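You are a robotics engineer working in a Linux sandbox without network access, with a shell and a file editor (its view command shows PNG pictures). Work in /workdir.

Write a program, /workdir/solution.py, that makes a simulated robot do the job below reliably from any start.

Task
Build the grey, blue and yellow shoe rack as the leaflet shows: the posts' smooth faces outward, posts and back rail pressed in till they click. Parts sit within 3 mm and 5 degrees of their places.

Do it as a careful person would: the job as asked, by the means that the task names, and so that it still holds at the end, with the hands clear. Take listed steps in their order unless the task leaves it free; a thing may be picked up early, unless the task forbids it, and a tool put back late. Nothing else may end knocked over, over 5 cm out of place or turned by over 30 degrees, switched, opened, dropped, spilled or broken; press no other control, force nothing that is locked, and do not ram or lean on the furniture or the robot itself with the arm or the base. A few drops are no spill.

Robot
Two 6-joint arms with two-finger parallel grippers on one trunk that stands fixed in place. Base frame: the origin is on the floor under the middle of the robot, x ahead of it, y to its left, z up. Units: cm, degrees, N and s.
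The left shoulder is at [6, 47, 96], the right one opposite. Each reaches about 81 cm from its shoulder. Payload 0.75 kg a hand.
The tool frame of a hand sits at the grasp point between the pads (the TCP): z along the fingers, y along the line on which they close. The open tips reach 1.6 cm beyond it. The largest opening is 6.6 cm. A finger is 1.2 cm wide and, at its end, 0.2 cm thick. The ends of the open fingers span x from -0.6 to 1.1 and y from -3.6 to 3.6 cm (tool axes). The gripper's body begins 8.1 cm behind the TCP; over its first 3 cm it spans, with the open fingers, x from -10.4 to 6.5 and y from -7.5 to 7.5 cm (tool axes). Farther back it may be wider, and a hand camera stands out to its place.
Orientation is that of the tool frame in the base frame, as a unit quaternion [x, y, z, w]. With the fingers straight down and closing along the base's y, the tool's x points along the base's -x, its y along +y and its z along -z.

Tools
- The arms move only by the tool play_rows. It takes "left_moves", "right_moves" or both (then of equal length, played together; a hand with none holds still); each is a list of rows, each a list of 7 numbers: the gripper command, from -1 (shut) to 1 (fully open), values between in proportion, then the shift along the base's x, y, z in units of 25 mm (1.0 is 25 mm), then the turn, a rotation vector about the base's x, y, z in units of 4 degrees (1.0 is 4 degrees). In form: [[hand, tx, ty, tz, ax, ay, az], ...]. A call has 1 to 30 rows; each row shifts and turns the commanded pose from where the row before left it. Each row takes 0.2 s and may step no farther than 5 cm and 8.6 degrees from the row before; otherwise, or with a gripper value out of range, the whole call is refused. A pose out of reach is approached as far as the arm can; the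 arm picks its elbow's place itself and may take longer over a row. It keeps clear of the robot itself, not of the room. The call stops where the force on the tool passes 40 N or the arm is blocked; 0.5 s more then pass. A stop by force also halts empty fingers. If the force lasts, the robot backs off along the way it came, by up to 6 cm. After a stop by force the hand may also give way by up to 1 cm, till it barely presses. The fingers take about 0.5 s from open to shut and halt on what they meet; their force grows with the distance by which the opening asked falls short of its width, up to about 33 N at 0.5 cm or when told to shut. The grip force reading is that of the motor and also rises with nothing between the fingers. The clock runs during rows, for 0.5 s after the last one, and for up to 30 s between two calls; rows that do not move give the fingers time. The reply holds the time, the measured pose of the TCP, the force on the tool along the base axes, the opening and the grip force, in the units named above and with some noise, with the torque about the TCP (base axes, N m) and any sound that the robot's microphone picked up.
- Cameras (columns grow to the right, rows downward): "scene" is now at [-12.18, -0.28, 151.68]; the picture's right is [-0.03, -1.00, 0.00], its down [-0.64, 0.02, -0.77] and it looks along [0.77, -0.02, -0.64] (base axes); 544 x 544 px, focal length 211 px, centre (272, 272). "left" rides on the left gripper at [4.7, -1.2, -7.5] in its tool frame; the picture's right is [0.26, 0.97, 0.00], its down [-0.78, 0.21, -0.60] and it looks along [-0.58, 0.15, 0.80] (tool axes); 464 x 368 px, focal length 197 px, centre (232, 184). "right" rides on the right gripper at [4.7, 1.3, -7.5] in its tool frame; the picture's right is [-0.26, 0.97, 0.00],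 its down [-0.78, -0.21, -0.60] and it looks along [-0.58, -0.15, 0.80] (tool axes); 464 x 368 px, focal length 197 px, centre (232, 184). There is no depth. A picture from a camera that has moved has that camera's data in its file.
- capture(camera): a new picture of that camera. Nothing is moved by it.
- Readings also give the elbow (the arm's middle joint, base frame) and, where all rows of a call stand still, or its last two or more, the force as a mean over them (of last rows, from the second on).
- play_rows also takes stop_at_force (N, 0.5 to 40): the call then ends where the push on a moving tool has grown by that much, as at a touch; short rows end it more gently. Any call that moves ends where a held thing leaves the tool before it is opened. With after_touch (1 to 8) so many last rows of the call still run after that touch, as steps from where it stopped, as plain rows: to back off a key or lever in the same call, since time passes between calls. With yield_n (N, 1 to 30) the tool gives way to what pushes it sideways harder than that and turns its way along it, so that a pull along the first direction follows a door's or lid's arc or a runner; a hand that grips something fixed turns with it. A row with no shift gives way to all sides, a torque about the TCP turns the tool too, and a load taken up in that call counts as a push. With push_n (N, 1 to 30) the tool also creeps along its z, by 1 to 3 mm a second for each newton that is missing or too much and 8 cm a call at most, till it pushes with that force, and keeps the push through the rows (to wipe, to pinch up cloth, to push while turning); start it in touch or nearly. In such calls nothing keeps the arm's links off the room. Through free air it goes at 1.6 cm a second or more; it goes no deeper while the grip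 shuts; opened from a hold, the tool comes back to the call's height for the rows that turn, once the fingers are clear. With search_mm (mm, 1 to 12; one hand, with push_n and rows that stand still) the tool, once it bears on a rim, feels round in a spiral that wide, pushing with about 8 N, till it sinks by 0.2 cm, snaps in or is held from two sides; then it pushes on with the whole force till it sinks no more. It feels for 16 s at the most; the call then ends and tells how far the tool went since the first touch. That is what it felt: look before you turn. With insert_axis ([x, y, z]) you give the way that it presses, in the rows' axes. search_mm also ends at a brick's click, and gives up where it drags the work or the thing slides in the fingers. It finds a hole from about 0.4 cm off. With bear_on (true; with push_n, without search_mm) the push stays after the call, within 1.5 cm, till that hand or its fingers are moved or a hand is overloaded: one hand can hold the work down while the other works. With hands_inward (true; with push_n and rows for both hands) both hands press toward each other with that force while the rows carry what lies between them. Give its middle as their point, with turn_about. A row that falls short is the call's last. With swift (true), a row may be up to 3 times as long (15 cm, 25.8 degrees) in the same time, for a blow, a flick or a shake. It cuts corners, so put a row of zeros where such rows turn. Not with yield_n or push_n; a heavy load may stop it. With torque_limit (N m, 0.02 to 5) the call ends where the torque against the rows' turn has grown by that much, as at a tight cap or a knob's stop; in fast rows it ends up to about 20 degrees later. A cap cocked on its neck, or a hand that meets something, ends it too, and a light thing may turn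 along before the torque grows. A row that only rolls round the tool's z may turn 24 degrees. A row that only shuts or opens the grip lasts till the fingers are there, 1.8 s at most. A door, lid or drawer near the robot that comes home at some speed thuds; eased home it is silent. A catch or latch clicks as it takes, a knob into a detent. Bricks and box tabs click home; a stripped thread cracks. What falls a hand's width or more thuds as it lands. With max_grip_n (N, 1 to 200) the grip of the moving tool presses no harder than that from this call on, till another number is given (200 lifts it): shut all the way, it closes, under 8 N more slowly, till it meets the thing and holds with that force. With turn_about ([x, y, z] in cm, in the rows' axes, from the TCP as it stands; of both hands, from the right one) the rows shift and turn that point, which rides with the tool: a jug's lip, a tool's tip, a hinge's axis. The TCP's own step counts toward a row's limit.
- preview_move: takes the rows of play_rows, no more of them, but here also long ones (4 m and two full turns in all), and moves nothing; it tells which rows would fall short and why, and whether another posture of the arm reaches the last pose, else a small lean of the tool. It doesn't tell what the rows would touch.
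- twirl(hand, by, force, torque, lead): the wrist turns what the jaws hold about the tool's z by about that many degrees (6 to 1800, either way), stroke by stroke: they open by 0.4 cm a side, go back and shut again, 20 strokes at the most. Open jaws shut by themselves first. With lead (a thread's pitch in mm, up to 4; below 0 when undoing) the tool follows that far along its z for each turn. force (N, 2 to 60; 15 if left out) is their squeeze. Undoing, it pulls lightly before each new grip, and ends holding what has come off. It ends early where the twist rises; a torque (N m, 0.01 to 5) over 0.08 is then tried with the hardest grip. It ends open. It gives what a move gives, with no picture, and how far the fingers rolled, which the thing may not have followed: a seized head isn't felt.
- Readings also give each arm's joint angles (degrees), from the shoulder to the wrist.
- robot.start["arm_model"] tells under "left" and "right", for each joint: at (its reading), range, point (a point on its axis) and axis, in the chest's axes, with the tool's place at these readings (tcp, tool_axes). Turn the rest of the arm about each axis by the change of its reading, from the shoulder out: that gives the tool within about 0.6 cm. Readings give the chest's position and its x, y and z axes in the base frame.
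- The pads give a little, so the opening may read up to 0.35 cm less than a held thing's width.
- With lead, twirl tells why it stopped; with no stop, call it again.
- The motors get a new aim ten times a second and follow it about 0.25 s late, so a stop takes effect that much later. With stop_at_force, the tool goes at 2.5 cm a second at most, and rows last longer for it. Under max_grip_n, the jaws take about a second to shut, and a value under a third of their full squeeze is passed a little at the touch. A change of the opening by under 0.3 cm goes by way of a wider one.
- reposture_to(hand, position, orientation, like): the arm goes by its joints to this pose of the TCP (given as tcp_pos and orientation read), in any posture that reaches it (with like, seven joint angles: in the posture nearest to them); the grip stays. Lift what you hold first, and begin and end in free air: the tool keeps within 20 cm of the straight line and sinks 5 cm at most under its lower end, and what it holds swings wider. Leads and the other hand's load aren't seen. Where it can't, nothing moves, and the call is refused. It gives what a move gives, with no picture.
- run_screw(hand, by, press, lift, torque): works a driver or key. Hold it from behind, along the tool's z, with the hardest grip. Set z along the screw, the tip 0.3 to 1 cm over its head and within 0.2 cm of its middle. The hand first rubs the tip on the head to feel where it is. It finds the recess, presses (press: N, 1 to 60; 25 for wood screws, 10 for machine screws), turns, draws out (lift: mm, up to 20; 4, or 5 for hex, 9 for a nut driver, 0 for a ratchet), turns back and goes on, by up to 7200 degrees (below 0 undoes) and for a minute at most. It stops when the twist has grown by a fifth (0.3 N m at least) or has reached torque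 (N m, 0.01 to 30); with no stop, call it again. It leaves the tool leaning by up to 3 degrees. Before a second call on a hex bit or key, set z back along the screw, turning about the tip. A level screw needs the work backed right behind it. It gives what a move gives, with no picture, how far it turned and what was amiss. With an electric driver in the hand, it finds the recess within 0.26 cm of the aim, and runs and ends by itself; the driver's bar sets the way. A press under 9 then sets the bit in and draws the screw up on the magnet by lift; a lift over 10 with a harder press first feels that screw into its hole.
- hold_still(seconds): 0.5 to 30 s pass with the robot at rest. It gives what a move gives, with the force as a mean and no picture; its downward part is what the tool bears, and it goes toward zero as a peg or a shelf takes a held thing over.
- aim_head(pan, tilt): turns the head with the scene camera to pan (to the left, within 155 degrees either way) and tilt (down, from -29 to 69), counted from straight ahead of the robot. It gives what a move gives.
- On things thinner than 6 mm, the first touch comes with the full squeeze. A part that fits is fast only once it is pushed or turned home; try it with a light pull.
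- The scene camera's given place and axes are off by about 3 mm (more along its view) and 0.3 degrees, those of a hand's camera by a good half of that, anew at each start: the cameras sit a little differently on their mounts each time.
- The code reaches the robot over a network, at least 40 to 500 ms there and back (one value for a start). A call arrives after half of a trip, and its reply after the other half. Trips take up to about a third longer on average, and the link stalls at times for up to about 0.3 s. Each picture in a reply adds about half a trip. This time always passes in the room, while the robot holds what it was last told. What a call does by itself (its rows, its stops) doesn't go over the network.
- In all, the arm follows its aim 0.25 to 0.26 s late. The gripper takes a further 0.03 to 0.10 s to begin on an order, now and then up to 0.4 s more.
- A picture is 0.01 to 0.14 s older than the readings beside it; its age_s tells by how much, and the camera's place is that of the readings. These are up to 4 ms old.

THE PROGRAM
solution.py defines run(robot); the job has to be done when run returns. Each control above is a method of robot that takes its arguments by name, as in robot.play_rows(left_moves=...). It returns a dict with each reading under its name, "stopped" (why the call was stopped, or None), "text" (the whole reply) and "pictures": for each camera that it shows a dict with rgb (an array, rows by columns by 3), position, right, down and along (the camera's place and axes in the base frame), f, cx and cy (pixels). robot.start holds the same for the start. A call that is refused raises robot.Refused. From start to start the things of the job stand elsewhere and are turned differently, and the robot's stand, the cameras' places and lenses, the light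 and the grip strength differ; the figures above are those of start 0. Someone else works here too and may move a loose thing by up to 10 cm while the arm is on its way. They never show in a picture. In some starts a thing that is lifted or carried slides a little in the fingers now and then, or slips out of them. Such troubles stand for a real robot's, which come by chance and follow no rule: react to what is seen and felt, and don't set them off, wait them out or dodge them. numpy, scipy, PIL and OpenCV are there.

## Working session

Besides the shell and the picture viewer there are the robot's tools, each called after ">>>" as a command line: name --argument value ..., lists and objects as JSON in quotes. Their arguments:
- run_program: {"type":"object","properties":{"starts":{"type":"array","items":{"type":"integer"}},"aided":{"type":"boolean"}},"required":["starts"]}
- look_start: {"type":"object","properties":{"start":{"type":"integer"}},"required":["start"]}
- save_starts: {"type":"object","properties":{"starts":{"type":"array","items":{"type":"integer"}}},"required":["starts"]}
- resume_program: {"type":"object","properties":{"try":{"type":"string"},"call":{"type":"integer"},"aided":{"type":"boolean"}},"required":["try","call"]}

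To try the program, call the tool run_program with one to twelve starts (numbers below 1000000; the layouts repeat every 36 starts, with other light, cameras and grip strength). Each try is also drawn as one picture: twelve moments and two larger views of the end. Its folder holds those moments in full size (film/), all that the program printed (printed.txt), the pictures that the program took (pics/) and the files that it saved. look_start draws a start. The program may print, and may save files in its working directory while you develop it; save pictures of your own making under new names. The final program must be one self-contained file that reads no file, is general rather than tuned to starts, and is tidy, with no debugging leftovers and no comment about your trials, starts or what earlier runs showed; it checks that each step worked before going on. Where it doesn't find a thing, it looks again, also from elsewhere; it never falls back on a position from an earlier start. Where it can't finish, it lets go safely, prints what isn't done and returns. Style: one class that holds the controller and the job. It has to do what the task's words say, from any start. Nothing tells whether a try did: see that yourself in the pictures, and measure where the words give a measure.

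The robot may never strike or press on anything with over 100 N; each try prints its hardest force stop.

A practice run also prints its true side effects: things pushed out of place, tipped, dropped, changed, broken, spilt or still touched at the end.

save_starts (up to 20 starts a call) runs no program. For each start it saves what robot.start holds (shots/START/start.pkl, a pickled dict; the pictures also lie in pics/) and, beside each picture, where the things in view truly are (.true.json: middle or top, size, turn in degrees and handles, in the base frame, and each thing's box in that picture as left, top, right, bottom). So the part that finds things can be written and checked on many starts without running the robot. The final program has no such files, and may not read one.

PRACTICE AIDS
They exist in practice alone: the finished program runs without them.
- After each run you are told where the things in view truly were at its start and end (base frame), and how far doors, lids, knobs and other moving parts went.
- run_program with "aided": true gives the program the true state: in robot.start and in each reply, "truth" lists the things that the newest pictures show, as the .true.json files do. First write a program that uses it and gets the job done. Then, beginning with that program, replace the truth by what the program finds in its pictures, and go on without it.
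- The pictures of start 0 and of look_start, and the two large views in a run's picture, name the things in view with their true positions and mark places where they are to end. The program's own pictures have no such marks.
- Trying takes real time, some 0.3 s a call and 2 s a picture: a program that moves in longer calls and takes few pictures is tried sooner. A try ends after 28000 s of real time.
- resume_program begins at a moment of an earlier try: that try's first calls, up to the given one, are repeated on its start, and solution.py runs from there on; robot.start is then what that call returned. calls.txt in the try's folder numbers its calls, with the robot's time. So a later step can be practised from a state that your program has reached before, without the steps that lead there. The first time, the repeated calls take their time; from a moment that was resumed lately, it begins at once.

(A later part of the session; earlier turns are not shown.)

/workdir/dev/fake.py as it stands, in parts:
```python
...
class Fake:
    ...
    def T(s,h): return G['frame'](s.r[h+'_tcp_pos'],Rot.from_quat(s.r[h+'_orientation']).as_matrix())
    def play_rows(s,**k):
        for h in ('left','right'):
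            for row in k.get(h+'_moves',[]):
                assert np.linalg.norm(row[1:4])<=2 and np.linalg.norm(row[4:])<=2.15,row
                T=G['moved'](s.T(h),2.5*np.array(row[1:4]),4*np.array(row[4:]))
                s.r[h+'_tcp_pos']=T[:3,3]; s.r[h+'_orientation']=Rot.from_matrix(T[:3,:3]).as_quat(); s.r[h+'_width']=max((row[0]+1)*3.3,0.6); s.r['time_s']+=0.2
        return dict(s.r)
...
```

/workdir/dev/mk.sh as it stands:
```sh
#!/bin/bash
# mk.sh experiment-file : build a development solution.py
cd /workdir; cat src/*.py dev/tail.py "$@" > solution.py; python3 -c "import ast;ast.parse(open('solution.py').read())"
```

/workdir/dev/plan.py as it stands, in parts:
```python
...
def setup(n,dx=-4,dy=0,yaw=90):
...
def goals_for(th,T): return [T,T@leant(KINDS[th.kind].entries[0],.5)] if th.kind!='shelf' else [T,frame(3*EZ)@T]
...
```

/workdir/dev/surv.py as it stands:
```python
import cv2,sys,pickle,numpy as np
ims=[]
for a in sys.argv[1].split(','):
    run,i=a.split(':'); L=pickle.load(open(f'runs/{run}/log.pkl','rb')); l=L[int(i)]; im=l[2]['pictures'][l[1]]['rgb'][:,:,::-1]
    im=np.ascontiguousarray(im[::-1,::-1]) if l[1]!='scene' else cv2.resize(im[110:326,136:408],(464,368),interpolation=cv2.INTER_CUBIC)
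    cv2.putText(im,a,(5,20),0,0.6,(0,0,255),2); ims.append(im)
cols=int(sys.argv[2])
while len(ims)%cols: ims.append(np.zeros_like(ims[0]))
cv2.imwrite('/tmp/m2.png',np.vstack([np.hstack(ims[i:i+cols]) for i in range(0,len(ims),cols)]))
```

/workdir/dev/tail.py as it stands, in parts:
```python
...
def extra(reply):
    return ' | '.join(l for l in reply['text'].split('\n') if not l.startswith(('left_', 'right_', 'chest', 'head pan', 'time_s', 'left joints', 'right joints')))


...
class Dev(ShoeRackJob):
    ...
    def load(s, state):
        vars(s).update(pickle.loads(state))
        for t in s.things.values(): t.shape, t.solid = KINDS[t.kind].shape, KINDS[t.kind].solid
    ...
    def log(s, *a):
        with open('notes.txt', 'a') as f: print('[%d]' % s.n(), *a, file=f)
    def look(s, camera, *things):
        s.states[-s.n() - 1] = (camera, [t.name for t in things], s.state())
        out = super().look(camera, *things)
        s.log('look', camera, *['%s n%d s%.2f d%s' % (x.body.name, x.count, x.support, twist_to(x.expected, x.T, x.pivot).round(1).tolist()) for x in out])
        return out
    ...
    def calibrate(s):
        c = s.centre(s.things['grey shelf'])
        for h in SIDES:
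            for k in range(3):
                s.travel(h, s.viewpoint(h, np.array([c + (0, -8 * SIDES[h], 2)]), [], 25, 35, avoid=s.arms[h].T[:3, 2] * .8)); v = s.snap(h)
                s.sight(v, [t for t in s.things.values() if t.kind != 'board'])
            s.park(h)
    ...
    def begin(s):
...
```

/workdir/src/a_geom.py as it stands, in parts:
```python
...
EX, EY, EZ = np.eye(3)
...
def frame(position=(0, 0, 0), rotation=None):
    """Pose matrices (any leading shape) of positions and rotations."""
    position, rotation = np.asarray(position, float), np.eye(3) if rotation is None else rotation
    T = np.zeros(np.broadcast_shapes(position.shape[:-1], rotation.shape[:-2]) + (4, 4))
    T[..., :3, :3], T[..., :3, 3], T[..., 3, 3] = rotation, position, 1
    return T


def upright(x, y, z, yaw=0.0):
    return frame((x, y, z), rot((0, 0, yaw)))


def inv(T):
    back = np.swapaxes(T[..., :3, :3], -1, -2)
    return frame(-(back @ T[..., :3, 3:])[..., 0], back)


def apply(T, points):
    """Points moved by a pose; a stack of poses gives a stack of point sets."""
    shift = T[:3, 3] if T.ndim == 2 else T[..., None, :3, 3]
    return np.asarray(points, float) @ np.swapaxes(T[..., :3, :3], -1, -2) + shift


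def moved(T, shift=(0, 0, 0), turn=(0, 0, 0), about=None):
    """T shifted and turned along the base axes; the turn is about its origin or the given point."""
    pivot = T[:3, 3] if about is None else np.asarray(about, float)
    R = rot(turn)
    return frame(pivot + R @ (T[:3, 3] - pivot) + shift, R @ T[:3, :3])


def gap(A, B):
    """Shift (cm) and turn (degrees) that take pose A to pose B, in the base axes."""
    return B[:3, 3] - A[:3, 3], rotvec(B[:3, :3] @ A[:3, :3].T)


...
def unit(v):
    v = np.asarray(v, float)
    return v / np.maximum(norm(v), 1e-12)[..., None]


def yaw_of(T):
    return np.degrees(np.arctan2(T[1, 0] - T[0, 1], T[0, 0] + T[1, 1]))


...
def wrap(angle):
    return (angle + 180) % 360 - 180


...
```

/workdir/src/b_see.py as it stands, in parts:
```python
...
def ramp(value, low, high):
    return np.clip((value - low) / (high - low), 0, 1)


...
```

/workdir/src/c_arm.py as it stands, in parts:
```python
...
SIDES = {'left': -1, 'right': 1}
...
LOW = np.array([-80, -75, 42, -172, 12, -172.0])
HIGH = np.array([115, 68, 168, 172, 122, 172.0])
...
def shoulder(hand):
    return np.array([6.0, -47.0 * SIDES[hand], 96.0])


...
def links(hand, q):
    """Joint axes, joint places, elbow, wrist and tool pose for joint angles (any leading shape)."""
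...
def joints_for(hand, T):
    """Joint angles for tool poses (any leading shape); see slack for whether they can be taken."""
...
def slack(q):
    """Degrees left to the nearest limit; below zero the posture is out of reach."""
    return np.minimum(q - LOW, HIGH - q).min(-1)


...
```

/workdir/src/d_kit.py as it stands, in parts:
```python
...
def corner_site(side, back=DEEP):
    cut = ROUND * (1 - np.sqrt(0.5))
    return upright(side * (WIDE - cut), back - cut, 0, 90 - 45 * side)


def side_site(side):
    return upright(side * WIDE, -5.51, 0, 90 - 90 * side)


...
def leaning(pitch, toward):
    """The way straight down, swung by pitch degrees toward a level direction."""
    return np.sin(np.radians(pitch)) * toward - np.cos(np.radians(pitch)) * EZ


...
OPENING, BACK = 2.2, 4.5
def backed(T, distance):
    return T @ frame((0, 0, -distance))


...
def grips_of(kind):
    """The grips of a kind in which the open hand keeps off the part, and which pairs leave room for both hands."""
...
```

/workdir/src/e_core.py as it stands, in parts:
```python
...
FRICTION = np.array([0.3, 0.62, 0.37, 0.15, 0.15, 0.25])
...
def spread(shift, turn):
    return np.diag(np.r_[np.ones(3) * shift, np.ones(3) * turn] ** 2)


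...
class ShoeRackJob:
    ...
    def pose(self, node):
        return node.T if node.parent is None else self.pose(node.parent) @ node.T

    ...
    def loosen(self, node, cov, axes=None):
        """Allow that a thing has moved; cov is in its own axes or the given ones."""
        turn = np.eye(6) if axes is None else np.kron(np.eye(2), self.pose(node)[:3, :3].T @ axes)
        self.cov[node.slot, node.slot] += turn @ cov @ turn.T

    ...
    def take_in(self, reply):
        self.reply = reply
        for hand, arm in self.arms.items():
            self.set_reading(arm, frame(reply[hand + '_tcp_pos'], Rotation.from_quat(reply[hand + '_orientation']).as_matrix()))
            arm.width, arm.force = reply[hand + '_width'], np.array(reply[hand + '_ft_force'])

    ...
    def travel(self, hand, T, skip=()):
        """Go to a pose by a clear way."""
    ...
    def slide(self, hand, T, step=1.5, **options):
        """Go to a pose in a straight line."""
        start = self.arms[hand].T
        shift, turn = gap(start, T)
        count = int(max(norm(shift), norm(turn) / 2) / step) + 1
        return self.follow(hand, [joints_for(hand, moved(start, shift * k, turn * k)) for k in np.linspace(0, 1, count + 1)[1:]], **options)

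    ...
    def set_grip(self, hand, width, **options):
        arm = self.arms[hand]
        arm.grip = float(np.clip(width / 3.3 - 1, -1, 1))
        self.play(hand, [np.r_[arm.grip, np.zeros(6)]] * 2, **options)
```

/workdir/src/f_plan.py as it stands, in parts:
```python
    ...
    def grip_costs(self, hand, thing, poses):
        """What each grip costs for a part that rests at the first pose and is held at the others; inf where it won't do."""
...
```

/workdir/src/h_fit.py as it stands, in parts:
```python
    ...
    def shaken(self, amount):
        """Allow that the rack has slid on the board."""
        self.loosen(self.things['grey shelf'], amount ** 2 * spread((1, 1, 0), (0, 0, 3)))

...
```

```bash
cd /workdir; python3 - <<'E'
import pickle
L=pickle.load(open('runs/013_start0/log.pkl','rb'))
for i,l in enumerate(L):
    p=l[2]['pictures'][l[1]]; print(i,l[0],l[1],[round(v,1) for v in p['position']],[round(v,2) for v in p['along']])
E
python3 dev/surv.py 013_start0:0,013_start0:1,013_start0:2,013_start0:3,013_start0:4,013_start0:5 3
python3 - <<'E'
import json,numpy as np
for n in range(36):
    try: t=json.load(open(f'/workdir/shots/{n}/pics/000_scene.true.json'))['things']
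    except Exception as e: print(n,'none'); continue
    b=[x for x in t if x['name']=='rack parts board'][0]; c=np.array(b['centre']); a=np.radians(b['yaw']+90); R=np.array([[np.cos(a),np.sin(a)],[-np.sin(a),np.cos(a)]])
    out=[]
    for x in t:
        p=R@(np.array(x['centre'][:2])-c[:2])
        nm=x['name']
        if nm=='grey rack shelf': out.insert(0,'S(%.0f,%.0f,%d)'%(*p,x['yaw']))
        elif 'post' in nm and (x['tilt']>4): out.append('%s%s(%.0f,%.0f,%.1f y%d t%d)'%(nm[0],nm.split()[1][0],*p,x['centre'][2]-74.9,x['yaw'],x['tilt']))
        elif 'rail' in nm: out.append('R(%.0f,%.0f,%.1f y%d t%d)'%(*p,x['centre'][2]-74.9,x['yaw'],x['tilt']))
    print(n,'B(%.0f,%.0f)'%tuple(c[:2]),' '.join(out))
E
```

```text
0 scene scene [np.float64(-13.0), np.float64(0.0), np.float64(150.2)] [np.float64(0.64), np.float64(0.0), np.float64(-0.77)]
1 survey right [np.float64(35.4), np.float64(-52.2), np.float64(117.4)] [np.float64(0.64), np.float64(-0.14), np.float64(-0.76)]
2 survey right [np.float64(32.0), np.float64(-25.4), np.float64(116.8)] [np.float64(0.59), np.float64(-0.04), np.float64(-0.81)]
3 survey right [np.float64(46.3), np.float64(-29.4), np.float64(115.3)] [np.float64(0.77), np.float64(-0.0), np.float64(-0.64)]
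4 survey left [np.float64(37.5), np.float64(26.3), np.float64(116.2)] [np.float64(0.65), np.float64(0.04), np.float64(-0.76)]
5 survey left [np.float64(32.9), np.float64(14.7), np.float64(113.1)] [np.float64(0.71), np.float64(-0.5), np.float64(-0.49)]
0 B(53,-2) S(-6,3,-99) gc(-9,-14,1.9 y-80 t90) bc(10,-12,0.6 y119 t87) R(-4,-52,2.1 y-6 t0)
1 B(50,3) S(-3,5,91) gc(-12,-36,1.9 y95 t90) bc(-10,-15,1.9 y101 t90) R(24,-22,2.1 y84 t0)
2 B(50,-4) S(1,-0,-91) bc(-11,-36,1.9 y97 t90) R(10,-27,3.0 y-91 t0)
3 B(45,-12) S(-0,2,84) R(10,-26,3.0 y-89 t0)
4 B(51,4) S(1,2,-86) gc(-10,-15,1.9 y-84 t90) bc(-10,-23,3.6 y36 t90) R(10,-27,3.0 y-91 t0)
5 B(46,3) S(0,2,-85) bc(-2,-36,8.0 y-128 t12) R(16,-33,1.8 y89 t90)
6 none
7 B(46,-7) S(0,0,-90) gc(17,-18,3.1 y-136 t107) R(25,-18,2.1 y114 t0)
8 B(46,-1) S(1,3,-87) gc(-6,-10,3.6 y-4 t90) gc(-9,-36,2.0 y-89 t90) bc(1,-8,3.6 y5 t90) R(7,-25,3.0 y82 t0)
9 B(48,-6) S(-7,-1,178) bc(1,-22,1.5 y43 t89) bc(-11,-35,1.9 y94 t90) R(21,-21,1.3 y-80 t98)
10 B(50,-7) S(1,4,91) gc(-4,-11,3.2 y18 t79) gc(-5,-30,3.6 y-33 t90) bc(-16,-16,1.9 y-50 t90) R(24,-18,2.1 y82 t0)
11 B(51,10) S(7,6,-177) gc(-8,-7,0.2 y-170 t88) gc(-7,-36,8.0 y-126 t14) R(21,-31,1.3 y-100 t97)
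12 B(47,-0) S(1,4,-173) gc(-9,-16,2.0 y94 t90) bc(0,-21,8.4 y-88 t9) bc(-3,-30,3.6 y-28 t90) R(10,-26,3.0 y-88 t0)
13 B(45,-9) S(-5,-2,-91) R(21,-30,0.9 y-95 t90)
14 B(48,0) S(-5,2,12) R(-2,-53,2.1 y-2 t0)
15 B(50,-6) S(3,3,-94) gc(-4,-13,1.9 y-95 t90) R(3,-50,2.1 y5 t0)
16 B(52,-1) S(0,0,-90) bc(-20,-2,1.0 y5 t90) R(10,-26,3.0 y-90 t0)
17 B(44,9) S(-4,5,-176) R(10,-26,3.0 y-90 t0)
18 none
19 B(50,-7) S(1,2,171) gc(3,-36,2.7 y-91 t83) bc(-1,-35,3.2 y90 t100) R(27,-24,2.1 y62 t0)
20 B(47,-9) S(-6,1,91) bc(-4,-14,1.9 y-90 t90) bc(0,-30,3.6 y12 t90) R(18,-30,1.8 y92 t90)
21 B(46,-2) S(7,0,-5) gc(-9,-36,7.9 y-130 t19) bc(0,-14,1.0 y115 t87) R(31,-17,2.1 y109 t0)
22 B(48,-12) S(-1,3,92) gc(7,-37,3.3 y-88 t77) bc(-9,-16,2.0 y92 t90) bc(7,-25,3.2 y14 t90) R(17,-20,1.8 y91 t90)
23 B(46,-12) S(8,3,92) bc(-19,-32,1.0 y0 t90) R(10,-26,3.0 y-90 t0)
24 B(46,-6) S(-4,4,-170) R(10,-26,3.0 y-89 t0)
25 B(53,-6) S(0,-0,-87) gc(-17,-25,2.2 y12 t97) gc(-20,-33,1.9 y71 t90) bc(0,-28,3.6 y-147 t90) bc(-10,-36,2.8 y103 t81) R(10,-26,3.0 y-87 t0)
26 B(52,-6) S(5,4,-169) gc(-9,-15,1.9 y-80 t90) gc(20,-30,1.0 y-172 t90) bc(-15,-9,1.9 y84 t90) R(10,-26,3.0 y-89 t0)
27 B(47,-6) S(1,0,-87) bc(-2,-36,8.0 y-136 t15) R(10,-26,3.0 y-87 t0)
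28 B(46,-7) S(3,4,8) bc(1,-30,3.6 y-21 t90) R(19,-32,1.4 y90 t74)
29 B(48,-1) S(2,4,101) gc(-13,-35,2.0 y-90 t89) bc(-9,-36,3.0 y86 t91) R(10,-27,3.0 y-92 t0)
30 B(48,-10) S(-6,1,90) bc(-5,-10,3.6 y14 t90) R(10,-26,3.0 y-89 t0)
31 B(45,-10) S(-6,2,88) gc(-3,-37,8.1 y-106 t9) bc(-11,-15,3.6 y40 t90) R(25,-20,2.1 y91 t0)
32 B(53,-4) S(0,4,95) gc(8,-36,8.0 y-143 t13) bc(-4,-51,1.0 y123 t90) R(22,-31,1.3 y-107 t98)
33 B(48,9) S(0,0,-91) R(17,-31,3.0 y99 t0)
34 B(44,5) S(0,0,-92) bc(-9,-36,1.9 y88 t90) R(10,-27,3.0 y-92 t0)
35 B(56,-2) S(-3,2,110) R(21,-28,0.9 y-89 t90)
```

View /tmp/m2.png

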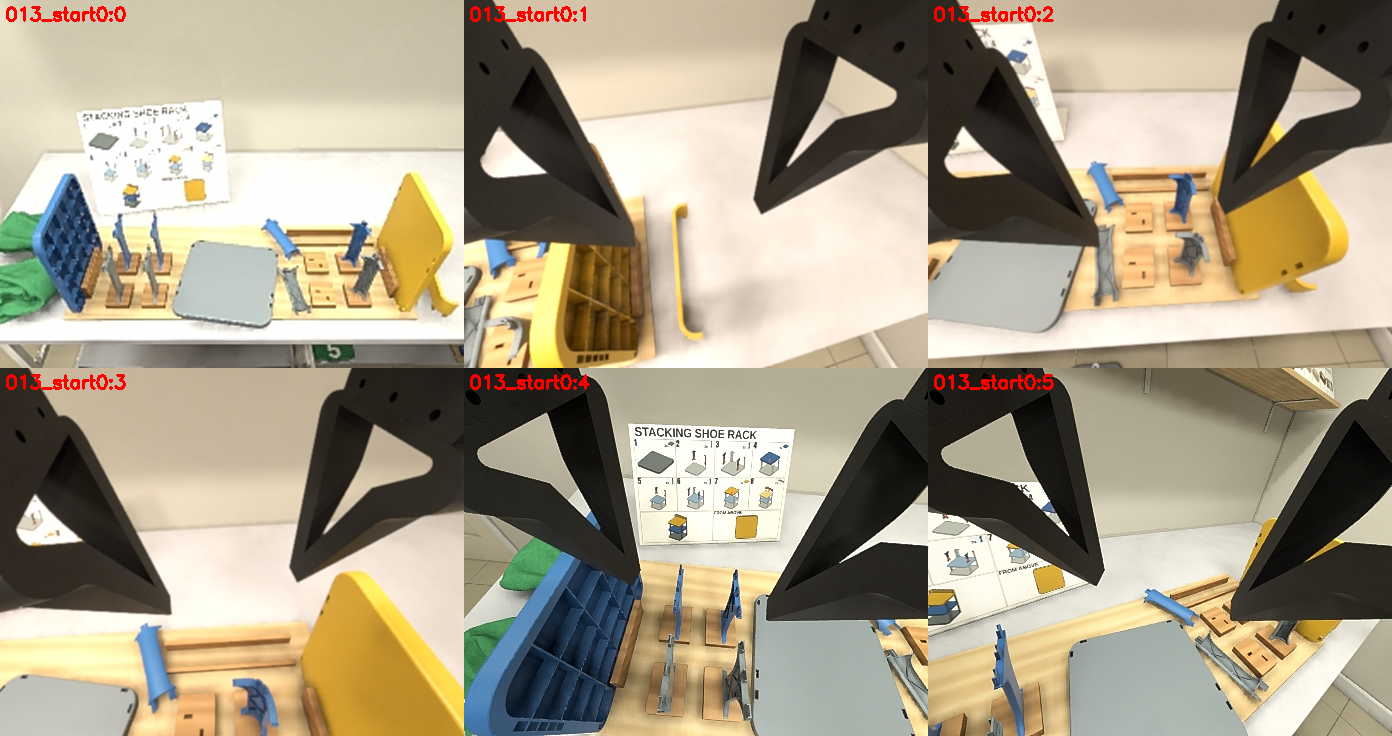

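```bash
cd /workdir; cat > dev/x8.py <<'E'
class Exp(Dev):
    def rows_for(s, hand, path):
        arm = s.arms[hand]
        start, side, aims = arm.q, arm.side, [arm.q + FRICTION * arm.side]
        for before, q in zip([start, *path], path):
            side = np.clip(side + np.sign(q - before) * ramp(np.abs(q - before), 0.02, 0.1) * 2, -1, 1)
            aims.append(q + FRICTION * side)
        poses = links(hand, np.array(aims) - arm.terms[:6] - arm.terms[6:]).T
        arm.side = side
        return [np.r_[arm.grip, sh / 2.5, t / 4].tolist() for sh, t in (gap(A, B) for A, B in zip(poses, poses[1:]))]
    def tool(s, hand, p):
        out = unit((shoulder(hand) - p) * (1, 1, 0))
        z = leaning(25, -out); x = unit(np.cross(np.cross(z, out), z)) * -1
        x = -x if s.flip else x
        return frame(p - 1.6 * z, np.column_stack([x, np.cross(z, x), z]))
    flip = False
    def go(s):
        s.begin(); s.calibrate()
        shelf = s.things['grey shelf']
        for trial, (force, width, turn) in enumerate([(3, 0, 45), (6, 0, 45), (3, 3, 45), (None, 0, 45)]):
            S = s.pose(shelf); W = s.pose(s.things['board']); c = S[:3, 3]; c2 = np.r_[apply(W, (0, .8, 0))[:2], c[2]] if trial else c
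            paths = {}
            for hand in SIDES:
                t = np.linspace(0, 1, 25); a = np.radians(-90 * SIDES[hand] - turn / 2 + turn * t)
                P = c + t[:, None] * (c2 - c) + 9.5 * np.column_stack([np.cos(a), np.sin(a), 0 * a])
                best = None
                for s.flip in (False, True):
                    Ts = np.array([s.tool(hand, p) for p in P]); sl = slack(joints_for(hand, Ts)).min()
                    if best is None or sl > best[0]: best = sl, Ts, s.flip
                paths[hand] = best[1]; s.log(hand, best[0], best[2])
                s.set_grip(hand, width); s.travel(hand, frame(4 * EZ) @ paths[hand][0])
            for hand in SIDES:
                s.look(hand, shelf); s.slide(hand, frame(1 * EZ) @ paths[hand][0]); s.slide(hand, frame((-.0 if force else -.6) * EZ) @ paths[hand][0], .3)
            f0 = [s.arms[h].force.copy() for h in SIDES]
            opt = dict(push_n=force, insert_axis=[0, 0, -1]) if force else {}
            rows = {h + '_moves': [np.r_[s.arms[h].grip, np.zeros(6)].tolist()] * 3 + s.rows_for(h, joints_for(h, frame((0 if force else -.6) * EZ) @ paths[h][1:])) for h in SIDES}
            try: s.take_in(s.robot.play_rows(**rows, **opt))
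            except s.robot.Refused as e: s.log('refused', e)
            s.log('stroke', force, width, s.reply['stopped'], extra(s.reply), [(gap(paths[h][-1], s.arms[h].T)[0], s.arms[h].force) for h in SIDES], f0)
            for h in SIDES: s.slide(h, moved(s.arms[h].T, 6 * EZ))
            shelf.T = moved(S, c2 - c, (0, 0, turn * .8)); s.loosen(shelf, spread((1, 1, 0), (0, 0, 12)))
            s.look('scene', shelf); s.shaken(.5); s.look('left', shelf)
            s.log('turned', wrap(yaw_of(s.pose(shelf)) - yaw_of(S)), s.pose(shelf)[:3, 3] - c2, [(t['centre'], t['yaw']) for t in s.robot.truth if t['name'] == 'grey rack shelf'])
E
dev/mk.sh dev/x8.py; OMP_NUM_THREADS=1 python3 dev/fake.py 33; tail -20 /tmp/fake/notes.txt | cut -c1-200; OMP_NUM_THREADS=1 python3 dev/plan.py "sim(14,True,dy=3);sim(35,True,dy=3);sim(3,True,dy=3)"
```

```text
cpu 6 s, 81 calls, time 128
[47] stroke 6 0 None  [(array([-0.42, -0.41,  0.73]), array([-0.9,  0.6, -0.2])), (array([ 0.44, -0.5 , -0.96]), array([-0.3,  0. ,  0.3]))] [array([-0.9,  0.6, -0.2]), array([-0.3,  0. ,  0.3])]
[50] look scene grey shelf n107 s0.71 d[1.0, -0.7, -0.0, 0.0, 0.0, -36.0]
[51] look left grey shelf n247 s0.10 d[2.5, 1.9, 0.9, 0.4, -2.1, 0.3]
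[51] turned -0.031958359657664914 [ 1.02 -0.68 -0.  ] [([48.5, 9.1, 75.7], -91.0)]
[51] left 2.609962867631374 True
[53] right 6.46383607217372 True
[56] look left grey shelf n100 s0.45 d[-0.9, 2.2, -1.2, 3.9, 0.0, -6.0]
[59] look right grey shelf n232 s0.10 d[2.6, 0.2, 2.4, 1.7, -3.0, -0.3]
[62] stroke 3 3 None  [(array([-0.42, -0.41,  0.73]), array([-0.9,  0.6, -0.2])), (array([ 0.39, -0.46, -0.96]), array([-0.3,  0. ,  0.3]))] [array([-0.9,  0.6, -0.2]), array([-0.3,  0. ,  0.3])]
[65] look scene grey shelf n109 s0.72 d[1.0, -0.7, -0.0, 0.0, -0.0, -36.0]
[66] look left grey shelf n219 s0.20 d[2.0, 1.8, 0.8, 0.7, -2.4, -0.5]
[66] turned -0.016390529030445578 [ 0.99 -0.68  0.  ] [([48.5, 9.1, 75.7], -91.0)]
[66] left 2.608850489896838 True
[68] right 6.4802912857199075 True
[71] look left grey shelf n128 s0.16 d[0.3, -0.0, 0.1, -0.1, -0.3, 0.1]
[74] look right grey shelf n219 s0.10 d[3.3, -0.3, 2.3, 1.6, -3.0, -1.1]
[77] stroke None 0 None  [(array([-0.41, -0.42,  0.13]), array([-0.9,  0.6, -0.2])), (array([ 0.15,  0.25, -0.24]), array([-0.3,  0. ,  0.3]))] [array([-0.9,  0.6, -0.2]), array([-0.3,  0. ,  0.3])]
[80] look scene grey shelf n102 s0.75 d[1.0, -0.7, 0.0, 0.0, -0.0, -35.9]
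[81] look left grey shelf n187 s0.17 d[2.3, 1.7, 0.7, 0.5, -2.0, -0.9]
[81] turned 0.110337188337013 [ 1.03 -0.67  0.  ] [([48.5, 9.1, 75.7], -91.0)]
  grey corner post 1 [-16. -12.] 2.0 r(-0,0,12|0.0 0.0 -1.0 w1)
  grey corner post 2 [-16.  12.] 12.3 r(-0,0,12|0.0 0.0 -1.0 w1) > l(-1,-0,3|0.0 -0.8 0.6 w1) > r(-1,0,7|1.0 0.0 -0.3 w4) > l(-0,0,12|0.0 0.0 -1.0 w1)
  grey side post 1 [ 2. 12.] 2.6 l(-0,0,12|-0.0 -0.3 -1.0 w1)
  grey side post 2 [  2. -13.] 13.8 l(-0,0,12|0.0 0.0 -1.0 w1) > r(-0,0,7|-1.0 -0.0 -0.0 w4) > l(-0,0,3|0.0 -0.8 0.6 w1) > r(-0,0,8|0.0 0.6 -0.8 w1)
  blue shelf [-4. -0.] 7.1 l(1,-11,-1|0.0 1.0 0.0 w2) > r(-11,5,-1|0.9 -0.4 0.0 w2)
  blue corner post 2 [-16. -12.] 3.4 r(-0,0,12|-0.0 -0.2 -1.0 w1)
  blue corner post 1 [-16.  12.] 6.8 r(-0,0,12|0.0 0.0 -1.0 w1) > l(-1,0,5|0.0 1.0 -0.0 w1)
  blue side post 2 [ 2. 12.] 4.0 l(-0,0,12|-0.0 -0.5 -0.9 w1)
  blue side post 1 [  2. -13.] 8.0 l(-0,0,12|0.0 0.0 -1.0 w1) > r(-0,0,4|-1.0 -0.0 -0.3 w4)
  yellow shelf [-4. -0.] 5.4 r(1,-11,-1|0.0 1.0 0.0 w2) > l(-1,11,-1|-0.0 -1.0 0.0 w2)
  rail [-17.  -0.] 11.9 r(0,-0,3|-0.5 -0.0 -0.9 w1) > l(8,-0,2|0.0 0.0 1.0 w1) > r(0,-0,3|0.5 0.0 -0.9 w1)
14 [47.  0.] {'dy': 3}  2.0 12.3  2.6 13.8  7.1  3.4  6.8  4.0  8.0  5.4 11.9
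  grey corner post 1 [-16. -10.] 2.8 r(-0,0,12|0.0 0.0 -1.0 w1)
  grey corner post 2 [-16.  14.] 7.1 r(-2,0,7|0.9 0.0 -0.3 w4) > l(-0,0,12|0.0 0.0 -1.0 w1)
  grey side post 1 [ 2. 14.] 9.4 l(-0,0,12|0.0 0.0 -1.0 w1) > r(-0,0,5|0.0 -0.8 0.6 w1) > l(-0,0,12|-0.0 -0.5 -0.9 w1)
  grey side post 2 [  2. -11.] 15.5 l(-0,0,8|0.0 0.9 -0.3 w1) > r(-0,0,3|0.0 -0.8 0.6 w1) > l(-0,0,7|-1.0 -0.0 -0.3 w4) > r(-0,0,12|0.0 0.7 -0.7 w1)
  blue shelf [-4.  2.] 5.4 l(1,-11,-1|0.0 1.0 0.0 w2) > r(-1,11,-1|-0.0 -1.0 0.0 w2)
  blue corner post 2 [-16. -10.] 6.8 r(-0,0,12|0.0 0.0 -1.0 w1) > l(-1,0,5|0.0 1.0 -0.0 w1)
  blue corner post 1 [-16.  14.] 7.2 r(-0,0,12|0.0 0.2 -1.0 w1) > l(-1,-0,5|-0.0 -1.0 -0.3 w1)
  blue side post 2 [  2. -11.] 7.1 l(-0,0,12|0.0 0.0 -1.0 w1) > r(-0,0,4|-1.0 -0.0 -0.3 w4)
  blue side post 1 [ 2. 14.] 9.7 l(-0,0,12|0.0 0.3 -1.0 w1) > r(-0,0,3|0.0 0.8 0.6 w1) > l(-0,0,8|-0.0 -0.6 -0.8 w1)
  yellow shelf [-4.  2.] 5.4 r(1,-11,-1|0.0 1.0 0.0 w2) > l(-1,11,-1|-0.0 -1.0 0.0 w2)
  rail none
35 [56. -2.] {'dy': 3}  2.8  7.1  9.4 15.5  5.4  6.8  7.2  7.1  9.7  5.4   --
  grey corner post 1 [-16.  -9.] 2.0 r(-0,0,12|0.0 0.0 -1.0 w1)
  grey corner post 2 [-16.  15.] 2.4 r(-0,0,12|-0.0 -0.2 -1.0 w1)
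  grey side post 1 [ 2. 16.] 8.4 l(-0,0,12|0.0 0.7 -0.7 w1) > r(-0,0,7|1.0 0.0 -0.3 w4)
  grey side post 2 [  2. -10.] 13.5 l(-0,0,12|0.0 0.0 -1.0 w1) > r(-0,0,3|0.0 -0.8 0.6 w1) > l(-0,0,7|-1.0 -0.0 -0.0 w4) > r(-0,0,12|0.0 0.3 -1.0 w1)
  blue shelf [-4.  3.] 6.0 l(1,-11,-1|0.0 1.0 0.0 w2) > r(-11,2,-1|0.9 -0.4 0.0 w2)
  blue corner post 1 [-16.  -9.] 2.0 r(-0,0,12|0.0 0.0 -1.0 w1)
  blue corner post 2 [-16.  15.] 3.9 r(-1,0,7|0.9 0.0 -0.5 w4)
  blue side post 2 [  2. -10.] 6.9 l(-0,0,12|0.0 0.0 -1.0 w1) > r(-0,0,7|-0.9 0.0 0.3 w4)
  blue side post 1 [ 2. 16.] 10.2 l(-0,0,12|0.0 0.0 -1.0 w1) > r(-0,0,3|0.0 0.8 0.6 w1) > l(-0,0,8|-0.0 -0.6 -0.8 w1)
  yellow shelf [-4.  3.] 5.4 r(1,-11,-1|0.0 1.0 0.0 w2) > l(11,2,-1|-1.0 0.0 0.0 w2)
  rail [-17.   3.] 2.8 r(0,-0,3|0.3 0.0 -1.0 w1)
3 [ 45. -11.] {'dy': 3}  2.0  2.4  8.4 13.5  6.0  2.0  3.9  6.9 10.2  5.4  2.8
4.719898462295532
```

>>> run_program --starts '[33,3]' --aided true

```text
start 33: the program ran to its end; ended at 190 s after 82 calls; force stops 0; side effects: none; picture: runs/023_start33/film.png
truly, at the start (base frame, cm): grey rack shelf middle [48.5, 9.1, 75.7], turned -91.0 degrees; grey corner post middle [36.1, -11.1, 83.1], turned -91.0 degrees; grey corner post middle [35.9, -20.1, 83.1], turned -91.0 degrees; grey side post middle [37.8, 30.7, 83.1], turned -91.0 degrees; grey side post middle [38.0, 39.7, 83.1], turned -91.0 degrees; blue rack shelf middle [44.7, 49.7, 88.0], turned -1.0 degrees; blue corner post middle [47.1, -11.3, 83.1], turned -91.0 degrees; blue corner post middle [46.9, -20.3, 83.1], turned -91.0 degrees; blue side post middle [48.8, 30.5, 83.1], turned -91.0 degrees; blue side post middle [49.0, 39.5, 83.1], turned -91.0 degrees; yellow rack shelf middle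 [43.3, -31.3, 88.0], turned -1.0 degrees; yellow back rail middle [64.2, -22.5, 77.9], turned 99.0 degrees; rack parts board middle [48.0, 9.1, 76.9], turned -91.0 degrees; green football shirt middle [39.6, 64.7, 77.0], its own corners (two of the hem, then the upper outer ends) [[36.1, 65.8, 74.1], [37.1, 71.6, 74.2], [35.2, 67.9, 76.3], [43.1, 64.7, 74.1]], the middle of its top edge [43.0, 71.0, 74.2], 21% lying open; shoe rack leaflet middle [79.2, 35.5, 87.3], turned -88.0 degrees
truly, at the end (base frame, cm): grey rack shelf middle [49.2, 10.8, 75.7], turned 10.0 degrees; grey corner post middle [36.1, -11.1, 83.1], turned -91.0 degrees; grey corner post middle [36.0, -20.1, 83.1], turned -91.0 degrees; grey side post middle [37.9, 30.7, 83.1], turned -91.0 degrees; grey side post middle [38.0, 39.7, 83.1], turned -91.0 degrees; blue rack shelf middle [44.7, 49.7, 88.0], turned -1.0 degrees; blue corner post middle [47.1, -11.3, 83.1], turned -91.0 degrees; blue corner post middle [47.0, -20.3, 83.1], turned -91.0 degrees; blue side post middle [48.9, 30.5, 83.1], turned -91.0 degrees; blue side post middle [49.0, 39.5, 83.1], turned -91.0 degrees; yellow rack shelf middle [43.3, -31.3, 88.0], turned -1.0 degrees; yellow back rail middle [64.2, -22.5, 77.9], turned 99.0 degrees; rack parts board middle [48.0, 9.1, 76.9], turned -91.0 degrees; shoe rack leaflet middle [79.2, 35.5, 87.3], turned -88.0 degrees
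cpu 6 s, 82 calls, time 188

start 3: the program ran to its end; ended at 146 s after 81 calls; force stops 1, the hardest at 40 N; side effects: none; picture: runs/023_start3/film.png
truly, at the start (base frame, cm): grey rack shelf middle [45.0, -10.0, 75.7], turned 84.0 degrees; grey corner post middle [34.1, -32.2, 83.1], turned -89.0 degrees; grey corner post middle [34.3, -41.2, 83.1], turned -89.0 degrees; grey side post middle [34.1, 9.6, 83.1], turned -89.0 degrees; grey side post middle [33.9, 18.6, 83.1], turned -89.0 degrees; blue rack shelf middle [40.2, 28.9, 88.0], turned 1.0 degrees; blue corner post middle [45.1, -32.0, 83.1], turned -89.0 degrees; blue corner post middle [45.3, -41.0, 83.1], turned -89.0 degrees; blue side post middle [45.1, 9.9, 83.1], turned -89.0 degrees; blue side post middle [44.9, 18.9, 83.1], turned -89.0 degrees; yellow rack shelf middle [42.1, -52.1, 88.0], turned 1.0 degrees; yellow back rail middle [55.9, -37.8, 77.9], turned -89.0 degrees; rack parts board middle [45.1, -11.5, 76.9], turned -89.0 degrees; green football shirt middle [39.6, 44.7, 77.0], its own corners (two of the hem, then the upper outer ends) [[36.1, 45.8, 74.1], [37.1, 51.6, 74.2], [35.2, 47.9, 76.3], [43.1, 44.7, 74.1]], the middle of its top edge [43.0, 51.1, 74.2], 21% lying open
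truly, at the end (base frame, cm): grey rack shelf middle [44.9, -9.1, 75.7], turned 161.0 degrees; grey corner post middle [34.1, -32.2, 83.1], turned -89.0 degrees; grey corner post middle [34.3, -41.2, 83.1], turned -89.0 degrees; grey side post middle [34.1, 9.6, 83.1], turned -89.0 degrees; grey side post middle [33.9, 18.6, 83.1], turned -89.0 degrees; blue rack shelf middle [40.2, 28.9, 88.0], turned 1.0 degrees; blue corner post middle [45.1, -32.0, 83.1], turned -89.0 degrees; blue corner post middle [45.3, -41.0, 83.1], turned -89.0 degrees; blue side post middle [45.1, 9.9, 83.1], turned -89.0 degrees; blue side post middle [44.9, 18.9, 83.1], turned -89.0 degrees; yellow rack shelf middle [42.1, -52.1, 88.0], turned 1.0 degrees; yellow back rail middle [55.9, -37.8, 77.9], turned -89.0 degrees; rack parts board middle [45.1, -11.5, 76.9], turned -89.0 degrees; shoe rack leaflet middle [77.9, 17.0, 87.3], turned -89.0 degrees
cpu 6 s, 81 calls, time 146
```

```bash
cd /workdir; for r in runs/023_*; do grep -E "stroke|turned|refused|play" $r/notes.txt | sed 's/array//g; s/  */ /g' | cut -c1-330; done
```

```text
[32] stroke 3 0 None [(([1.78, 0.31, 0.19]), ([ 8.1, -4.6, 6.6])), (([-0.1 , -0.33, 0.5 ]), ([-7.6, -4.9, 5.9]))] [([-3.4, 2.5, 6.7]), ([-3.3, -0.9, 11.5])]
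[36] turned 23.761545046843082 [-0.6 -0.28 -0. ] [([44.4, -10.2, 75.7], 108.0)]
[47] stroke 6 0 None [(([2.72, 0.61, 0.15]), ([ 8.4, -2.9, 7.8])), (([ 0.06, -0.18, 0.49]), ([-10.1, -3.7, 8.3]))] [([-6.1, 7.7, 2.5]), ([-3.8, -2.1, 12.2])]
[51] turned 29.052697275965556 [ 0.27 0.35 -0. ] [([45.6, -9.9, 75.7], 137.0)]
[62] stroke 3 3 None [(([2.28, 0.57, 0.2 ]), ([ 8.2, -4.7, 6. ])), (([-0.17, -0. , 0.49]), ([-8.4, -4.8, 7.1]))] [([ 2.4, -1. , 3.3]), ([-2.6, 0.7, 10.1])]
[66] turned 23.222308234230184 [-1.09 0.79 -0. ] [([44.2, -9.5, 75.7], 160.0)]
[77] stroke None 0 stopped in row 6 (right hand): the force on the tool passed its limit at 40 N (the readings are from after the stop); the commanded pose is now the measured one stops so far: 1, the hardest at 40 N | stopped in row 6 (right hand): the force on the tool passed its limit at 40 N (the readings are from after the 
[78] play left {} None stops so far: 1, the hardest at 40 N
[79] play right {} None stops so far: 1, the hardest at 40 N
[81] turned 0.9949321450105231 [-0.32 1.15 0. ] [([44.9, -9.1, 75.7], 161.0)]
[33] stroke 3 0 None [(([1.34, 0.46, 0.48]), ([ 6. , -0.3, 5.6])), (([-0.39, 0.32, 0.29]), ([-12.9, -10.6, 6.7]))] [([-6.7, 2.5, 5.3]), ([-9.1, -9.7, 6.5])]
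[37] turned 25.15619259101777 [-1.11 0.4 0. ] [([47.5, 9.4, 75.7], -66.0)]
[48] stroke 6 0 None [(([1.7 , 0.44, 0.46]), ([8.9, 0.5, 8. ])), (([-0.56, 0.7 , 0.31]), ([-13.4, -12.4, 9.3]))] [([-4.4, 4.8, 6.3]), ([ -7.2, -10. , 4.8])]
[52] turned 24.347235122026092 [-0.25 0.22 -0. ] [([48.2, 10.0, 75.7], -41.0)]
[63] stroke 3 3 None [(([1.27, 0.47, 0.49]), ([ 8.7, -2. , 6.3])), (([-0.21, 0.36, 0.36]), ([-12. , -11.2, 5.5]))] [([-6.2, 2.2, 6.7]), ([-7.2, -9. , 5.1])]
[67] turned 16.612561044354578 [-1.25 0.61 -0. ] [([47.1, 10.4, 75.7], -25.0)]
[78] stroke None 0 None [(([1.42, 0.74, 0.46]), ([7.6, 0.6, 8.2])), (([-0.32, 0.86, 0.34]), ([-13.5, -10.9, 13.3]))] [([-4.9, 3.1, 10.5]), ([-7.8, -9.1, 8.7])]
[82] turned 34.72223830702191 [ 0.86 0.92 -0. ] [([49.2, 10.8, 75.7], 10.0)]
```

```bash
cd /workdir; python3 -c "
import pickle
s=pickle.load(open('shots/0/start.pkl','rb'))
for h in ('left','right'): print([j['range'] for j in s['arm_model'][h]['joints']] if isinstance(s['arm_model'][h],dict) and 'joints' in s['arm_model'][h] else s['arm_model'][h])
print(s.keys())
"
cat > /tmp/a.py <<'E'
j=setup(14,dy=3); S=j.things['grey shelf'].T
def why(hand,th,poses):
    g=grips_of(th.kind); c=j.grip_costs(hand,th,poses)
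    tools=np.array(poses)@g.T[:,None]; q=joints_for(hand,np.concatenate([tools,backed(tools[:,:1],BACK)],1))
    top=[i for i in range(len(c)) if g.T[i][2,2]<-.999]
    for i in range(0,len(c),2):
        def f(k):
            m=np.minimum(q[k]-LOW,HIGH-q[k]).min(0); a=m.argmin()
            return '%4.1f'%c[k] if np.isfinite(c[k]) else ('room' if m.min()>2 else 'q%d%s'%(a+1,'-' if (q[k]-LOW).min(0)[a]<3 else '+'))
        if any(np.isfinite(c[k]) or f(k)=='room' for k in (i,i+1)): print('  (%4.1f,%4.1f,%4.1f|%4.1f %4.1f %4.1f w%.0f)'%(*g.T[i][:3,3],*g.T[i][:3,2],g.width[i]),f(i),f(i+1),'apart %.1f %.1f'%(g.apart[i,top].max(),g.apart[i+1,top].max()))
th=j.things['grey corner post 2']; print('C_L left'); why('left',th,goals_for(th,S@corner_site(1)))
th=j.things['grey side post 1']; print('side pick left'); why('left',th,[th.T,frame(3*EZ)@th.T])
print('S_R right'); why('right',th,goals_for(th,S@side_site(-1)))
E
OMP_NUM_THREADS=1 python3 dev/plan.py "exec(open('/tmp/a.py').read(),globals())"
```

```text
{'at': [50.5, 9.35, 0.01, 81.94, 0.03, 89.87, 50.32], 'range': [[-175.0, 175.0], [-104.0, 70.0], [0.0, 0.0], [2.0, 178.0], [-175.0, 175.0], [-105.0, 126.0], [-175.0, 175.0]], 'point': [[6.0, 47.0, -4.8], [6.0, 47.0, 0.0], [6.0, 47.0, 0.0], [12.84, 38.71, 28.63], [25.56, 23.28, 28.19], [31.92, 15.57, 27.96], [31.78, 15.73, 17.49]], 'axis': [[0.0, 0.0, -1.0], [0.7716, 0.6361, 0.0], [0.0, 0.0, 0.0], [0.7716, 0.6361, 0.0], [-0.636, 0.7714, 0.0224], [0.7716, 0.6361, -0.0004], [0.0132, -0.0153, 0.9998]], 'slides': [False, False, False, False, False, False, False], 'tcp': [31.66, 15.87, 7.99], 'tool_axes': [[-0.9999, 0.0022, 0.0125], [0.0024, 0.9999, 0.0153], [-0.0124, 0.0153, -0.9998]]}
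{'at': [60.97, 19.43, 0.0, 65.37, 0.09, 96.41, 60.58], 'range': [[-175.0, 175.0], [-104.0, 70.0], [0.0, 0.0], [2.0, 178.0], [-175.0, 175.0], [-105.0, 126.0], [-175.0, 175.0]], 'point': [[6.0, -47.0, -4.81], [6.0, -47.0, 0.0], [6.0, -47.0, 0.0], [13.57, -33.36, 26.31], [23.23, -15.95, 28.12], [28.07, -7.24, 29.03], [27.95, -7.43, 18.55]], 'axis': [[0.0, 0.0, 1.0], [-0.8744, 0.4853, 0.0], [0.0, 0.0, 0.0], [-0.8744, 0.4853, 0.0], [0.4833, 0.8708, 0.0906], [-0.8744, 0.4852, 0.0016], [-0.0117, -0.0177, -0.9998]], 'slides': [False, False, False, False, False, False, False], 'tcp': [27.84, -7.59, 9.06], 'tool_axes': [[-0.9999, -0.0061, 0.011], [-0.0063, 0.9998, -0.0176], [-0.0109, -0.0177, -0.9998]]}
dict_keys(['stopped', 'text', 'time_s', 'left_tcp_pos', 'left_orientation', 'left_ft_force', 'left_wrist_torque', 'left_width', 'left_gripper_force', 'left_joint angles', 'left_elbow', 'right_tcp_pos', 'right_orientation', 'right_ft_force', 'right_wrist_torque', 'right_width', 'right_gripper_force', 'right_joint angles', 'right_elbow', 'chest position', 'chest axes', 'head pan, tilt', 'pictures', 'arm_model'])
C_L left
  (-0.4, 0.0,12.5| 0.0  0.0 -1.0 w1)  0.0  0.0 apart -6.0 -6.0
  (-0.4, 0.0,12.5| 0.0  0.2 -1.0 w1)  0.0  0.0 apart -3.6 -3.8
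  (-0.6, 0.3, 2.8| 0.0  0.9 -0.5 w1) room room apart -0.8 2.0
  (-0.6, 0.3, 2.8| 0.0  1.0 -0.3 w1) room room apart 2.0 2.0
  (-0.6, 0.3, 2.8| 0.0  1.0 -0.0 w1) room q2+ apart 2.0 2.0
  (-0.6, 0.3, 2.8| 0.0  0.8  0.6 w1) q2+ room apart 2.0 0.7
  (-0.6, 0.3, 5.2| 0.0  0.9 -0.5 w1) room room apart -2.0 2.0
  (-0.6, 0.3, 5.2| 0.0  1.0 -0.3 w1) room room apart 0.6 2.0
  (-0.6, 0.3, 5.2| 0.0  1.0 -0.0 w1) room q2+ apart 2.0 2.0
  (-0.6, 0.3, 5.2| 0.0  0.8  0.6 w1) q2+ room apart 2.0 0.1
  (-0.6, 0.3, 8.0| 0.0  0.9 -0.5 w1) room room apart -2.9 0.6
  (-0.6, 0.3, 8.0| 0.0  1.0 -0.3 w1) room room apart -1.4 0.9
  (-0.6, 0.3, 8.0| 0.0  1.0 -0.0 w1) room q2+ apart 1.2 1.4
  (-0.4, 0.0,12.5|-0.0 -0.2 -1.0 w1)  0.0  0.0 apart -3.8 -3.6
  (-0.6,-0.3, 2.8|-0.0 -0.9 -0.5 w1) room room apart -0.8 1.3
  (-0.6,-0.3, 2.8|-0.0 -1.0 -0.3 w1) room room apart 2.0 2.0
  (-0.6,-0.3, 5.2|-0.0 -0.9 -0.5 w1) room room apart -2.0 0.7
  (-0.6,-0.3, 5.2|-0.0 -1.0 -0.3 w1) room room apart 0.6 2.0
  (-0.6,-0.3, 8.0|-0.0 -0.9 -0.5 w1)  0.5 room apart -2.9 0.1
  (-0.6,-0.3, 8.0|-0.0 -1.0 -0.3 w1) room room apart -1.4 0.6
  (-0.8, 0.0, 4.0|-0.7 -0.0 -0.7 w4) q5- room apart -3.6 -0.1
  (-0.8, 0.0, 4.0|-0.9 -0.0 -0.5 w4) q6+ room apart -2.1 2.0
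  (-0.8, 0.0, 4.0|-1.0 -0.0 -0.3 w4) q6- room apart 1.1 2.0
  (-0.8, 0.0, 4.0|-0.8  0.0  0.6 w4) q5+ room apart 2.0 1.9
  (-0.0, 0.0, 4.5|-0.9 -0.0 -0.3 w4) q6+ room apart 0.6 2.0
  (-0.0, 0.0, 3.5|-0.9  0.0  0.3 w4) q6- room apart 2.0 -2.3
  (-0.8, 0.0, 6.8|-0.7 -0.0 -0.7 w4) room room apart -3.5 -1.2
  (-0.8, 0.0, 6.8|-0.9 -0.0 -0.5 w4) room room apart -2.3 1.2
  (-0.8, 0.0, 6.8|-1.0 -0.0 -0.3 w4) q6+ room apart -0.5 2.0
  (-0.8, 0.0, 6.8|-0.8  0.0  0.6 w4) q5+ room apart 2.0 0.9
  (-0.0, 0.0, 7.3|-0.9 -0.0 -0.3 w4) q6+ room apart -1.7 2.0Traceback (most recent call last):
  File "/workdir/dev/plan.py", line 41, in <module>
    t=time.time(); exec(sys.argv[1]); print(time.time()-t)
                   ~~~~^^^^^^^^^^^^^
  File "<string>", line 1, in <module>
  File "<string>", line 11, in <module>
  File "<string>", line 10, in why
  File "<string>", line 10, in <genexpr>
IndexError: index 135 is out of bounds for axis 0 with size 135
```

```bash
cd /workdir; cat > /tmp/a.py <<'E'
import json,collections
acc=collections.defaultdict(list)
for n in range(36):
    try: tr=json.load(open(f'/workdir/shots/{n}/pics/000_scene.true.json'))['things']
    except Exception: continue
    b=[x for x in tr if x['name']=='rack parts board'][0]
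    sh=[[t for t in tr if t['name'] == c + ' rack shelf'] for c in ('blue','yellow')]
    bl,ye=sh[0][0],sh[1][0]
    d = np.array(bl['centre']) - ye['centre']; yaw = np.degrees(np.arctan2(-d[0], d[1]))
    W=upright(*b['centre'][:2],74.9,yaw)
    acc['yaw'].append([wrap(yaw-b['yaw']-90)])
    for t in tr:
        c,*k=t['name'].split(); k=' '.join(k)
        if k in('side post','corner post') and t['tilt']<2:
            T=inv(W)@upright(*t['centre'], t['yaw']) @ (frame((.38, 0, -6.49)) if k == 'side post' else upright(1.42, 1.42, -6.49, 45))
            acc[t['name'],abs(T[1,3])>26].append([*T[:3,3],yaw_of(T)])
        if k=='rack shelf' and c!='grey': acc[c].append([*apply(inv(W),t['centre']),wrap(t['yaw']-yaw),t['tilt']])
        if k=='back rail' and abs(t['centre'][2]-77.9)<.1 and t['yaw']<0:
            T=inv(W)@upright(*t['centre'], t['yaw']) @ frame((0, 1.85, -1.53)); acc['rail'].append([*T[:3,3],yaw_of(T)])
for k,v in acc.items(): print(k,len(v),np.mean(v,0),np.std(v,0))
E
OMP_NUM_THREADS=1 python3 dev/plan.py "exec(open('/tmp/a.py').read(),globals())"; python3 -c "
import pickle,numpy as np
for n in (0,1,2,3,4,5):
    s=pickle.load(open(f'/workdir/shots/{n}/start.pkl','rb')); print(s['left_tcp_pos'],s['right_tcp_pos'],s['chest position'],s['head pan, tilt'],np.round(s['pictures']['scene']['position'],1),s['pictures']['scene']['f'],s['pictures']['left']['f'])
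"
```

```text
yaw 34 [-0.03] [0.26]
('grey corner post', np.True_) 21 [-10.15 -30.84   1.71 -45.  ] [0.04 0.03 0.   0.24]
('grey side post', np.False_) 34 [-10.5   20.99   1.71 -89.97] [0.04 0.05 0.   0.26]
('grey side post', np.True_) 34 [-10.5   30.     1.71 -89.97] [0.05 0.05 0.   0.26]
blue 34 [-3.99 40.5  13.1   0.03 90.  ] [0.05 0.04 0.   0.26 0.  ]
('blue corner post', np.True_) 17 [  0.85 -30.85   1.71 -45.03] [0.06 0.05 0.   0.26]
('blue side post', np.False_) 34 [  0.5   21.     1.71 -89.97] [0.04 0.04 0.   0.26]
('blue side post', np.True_) 34 [  0.5   30.     1.71 -89.97] [0.05 0.04 0.   0.26]
yellow 34 [ -3.99 -40.5   13.1    0.03  90.  ] [0.05 0.04 0.   0.26 0.  ]
('grey corner post', np.False_) 24 [-10.14 -21.84   1.71 -44.85] [0.05 0.05 0.   0.42]
('blue corner post', np.False_) 20 [  0.86 -21.84   1.71 -44.99] [0.05 0.04 0.   0.25]
rail 14 [ 12.02 -26.51   1.47 -90.02] [0.04 0.04 0.   0.25]
[31.66, 15.88, 104.0] [27.82, -7.59, 105.06] [-0.01, -0.0, 96.0] [-1.8, 39.7] [-12.2  -0.3 151.7] 211.0 197.1
[41.59, 34.3, 106.62] [34.39, -7.51, 103.71] [0.01, 0.01, 95.98] [3.6, 58.5] [-13.9   0.4 149.1] 225.3 197.1
[31.78, 72.51, 103.97] [26.01, -12.67, 108.04] [-0.0, -0.0, 95.99] [-2.8, 42.5] [-12.4  -0.4 151.3] 247.4 197.1
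[34.12, 8.92, 100.59] [30.97, -17.1, 106.22] [-0.0, -0.0, 96.0] [-9.6, 62.2] [-14.4  -1.1 148.7] 230.4 197.1
[43.04, 33.86, 104.95] [27.9, -7.32, 106.05] [0.01, 0.01, 96.01] [2.7, 41.3] [-12.3   0.4 151.4] 222.8 197.1
[42.83, 31.73, 104.29] [34.14, -8.85, 99.29] [-0.01, 0.0, 96.01] [2.8, 42.8] [-12.4   0.4 151.2] 259.6 197.1Traceback (most recent call last):
  File "/workdir/dev/plan.py", line 41, in <module>
    t=time.time(); exec(sys.argv[1]); print(time.time()-t)
                                            ~~~~~~~~~~~^~
TypeError: unsupported operand type(s) for -: 'float' and 'dict'
```

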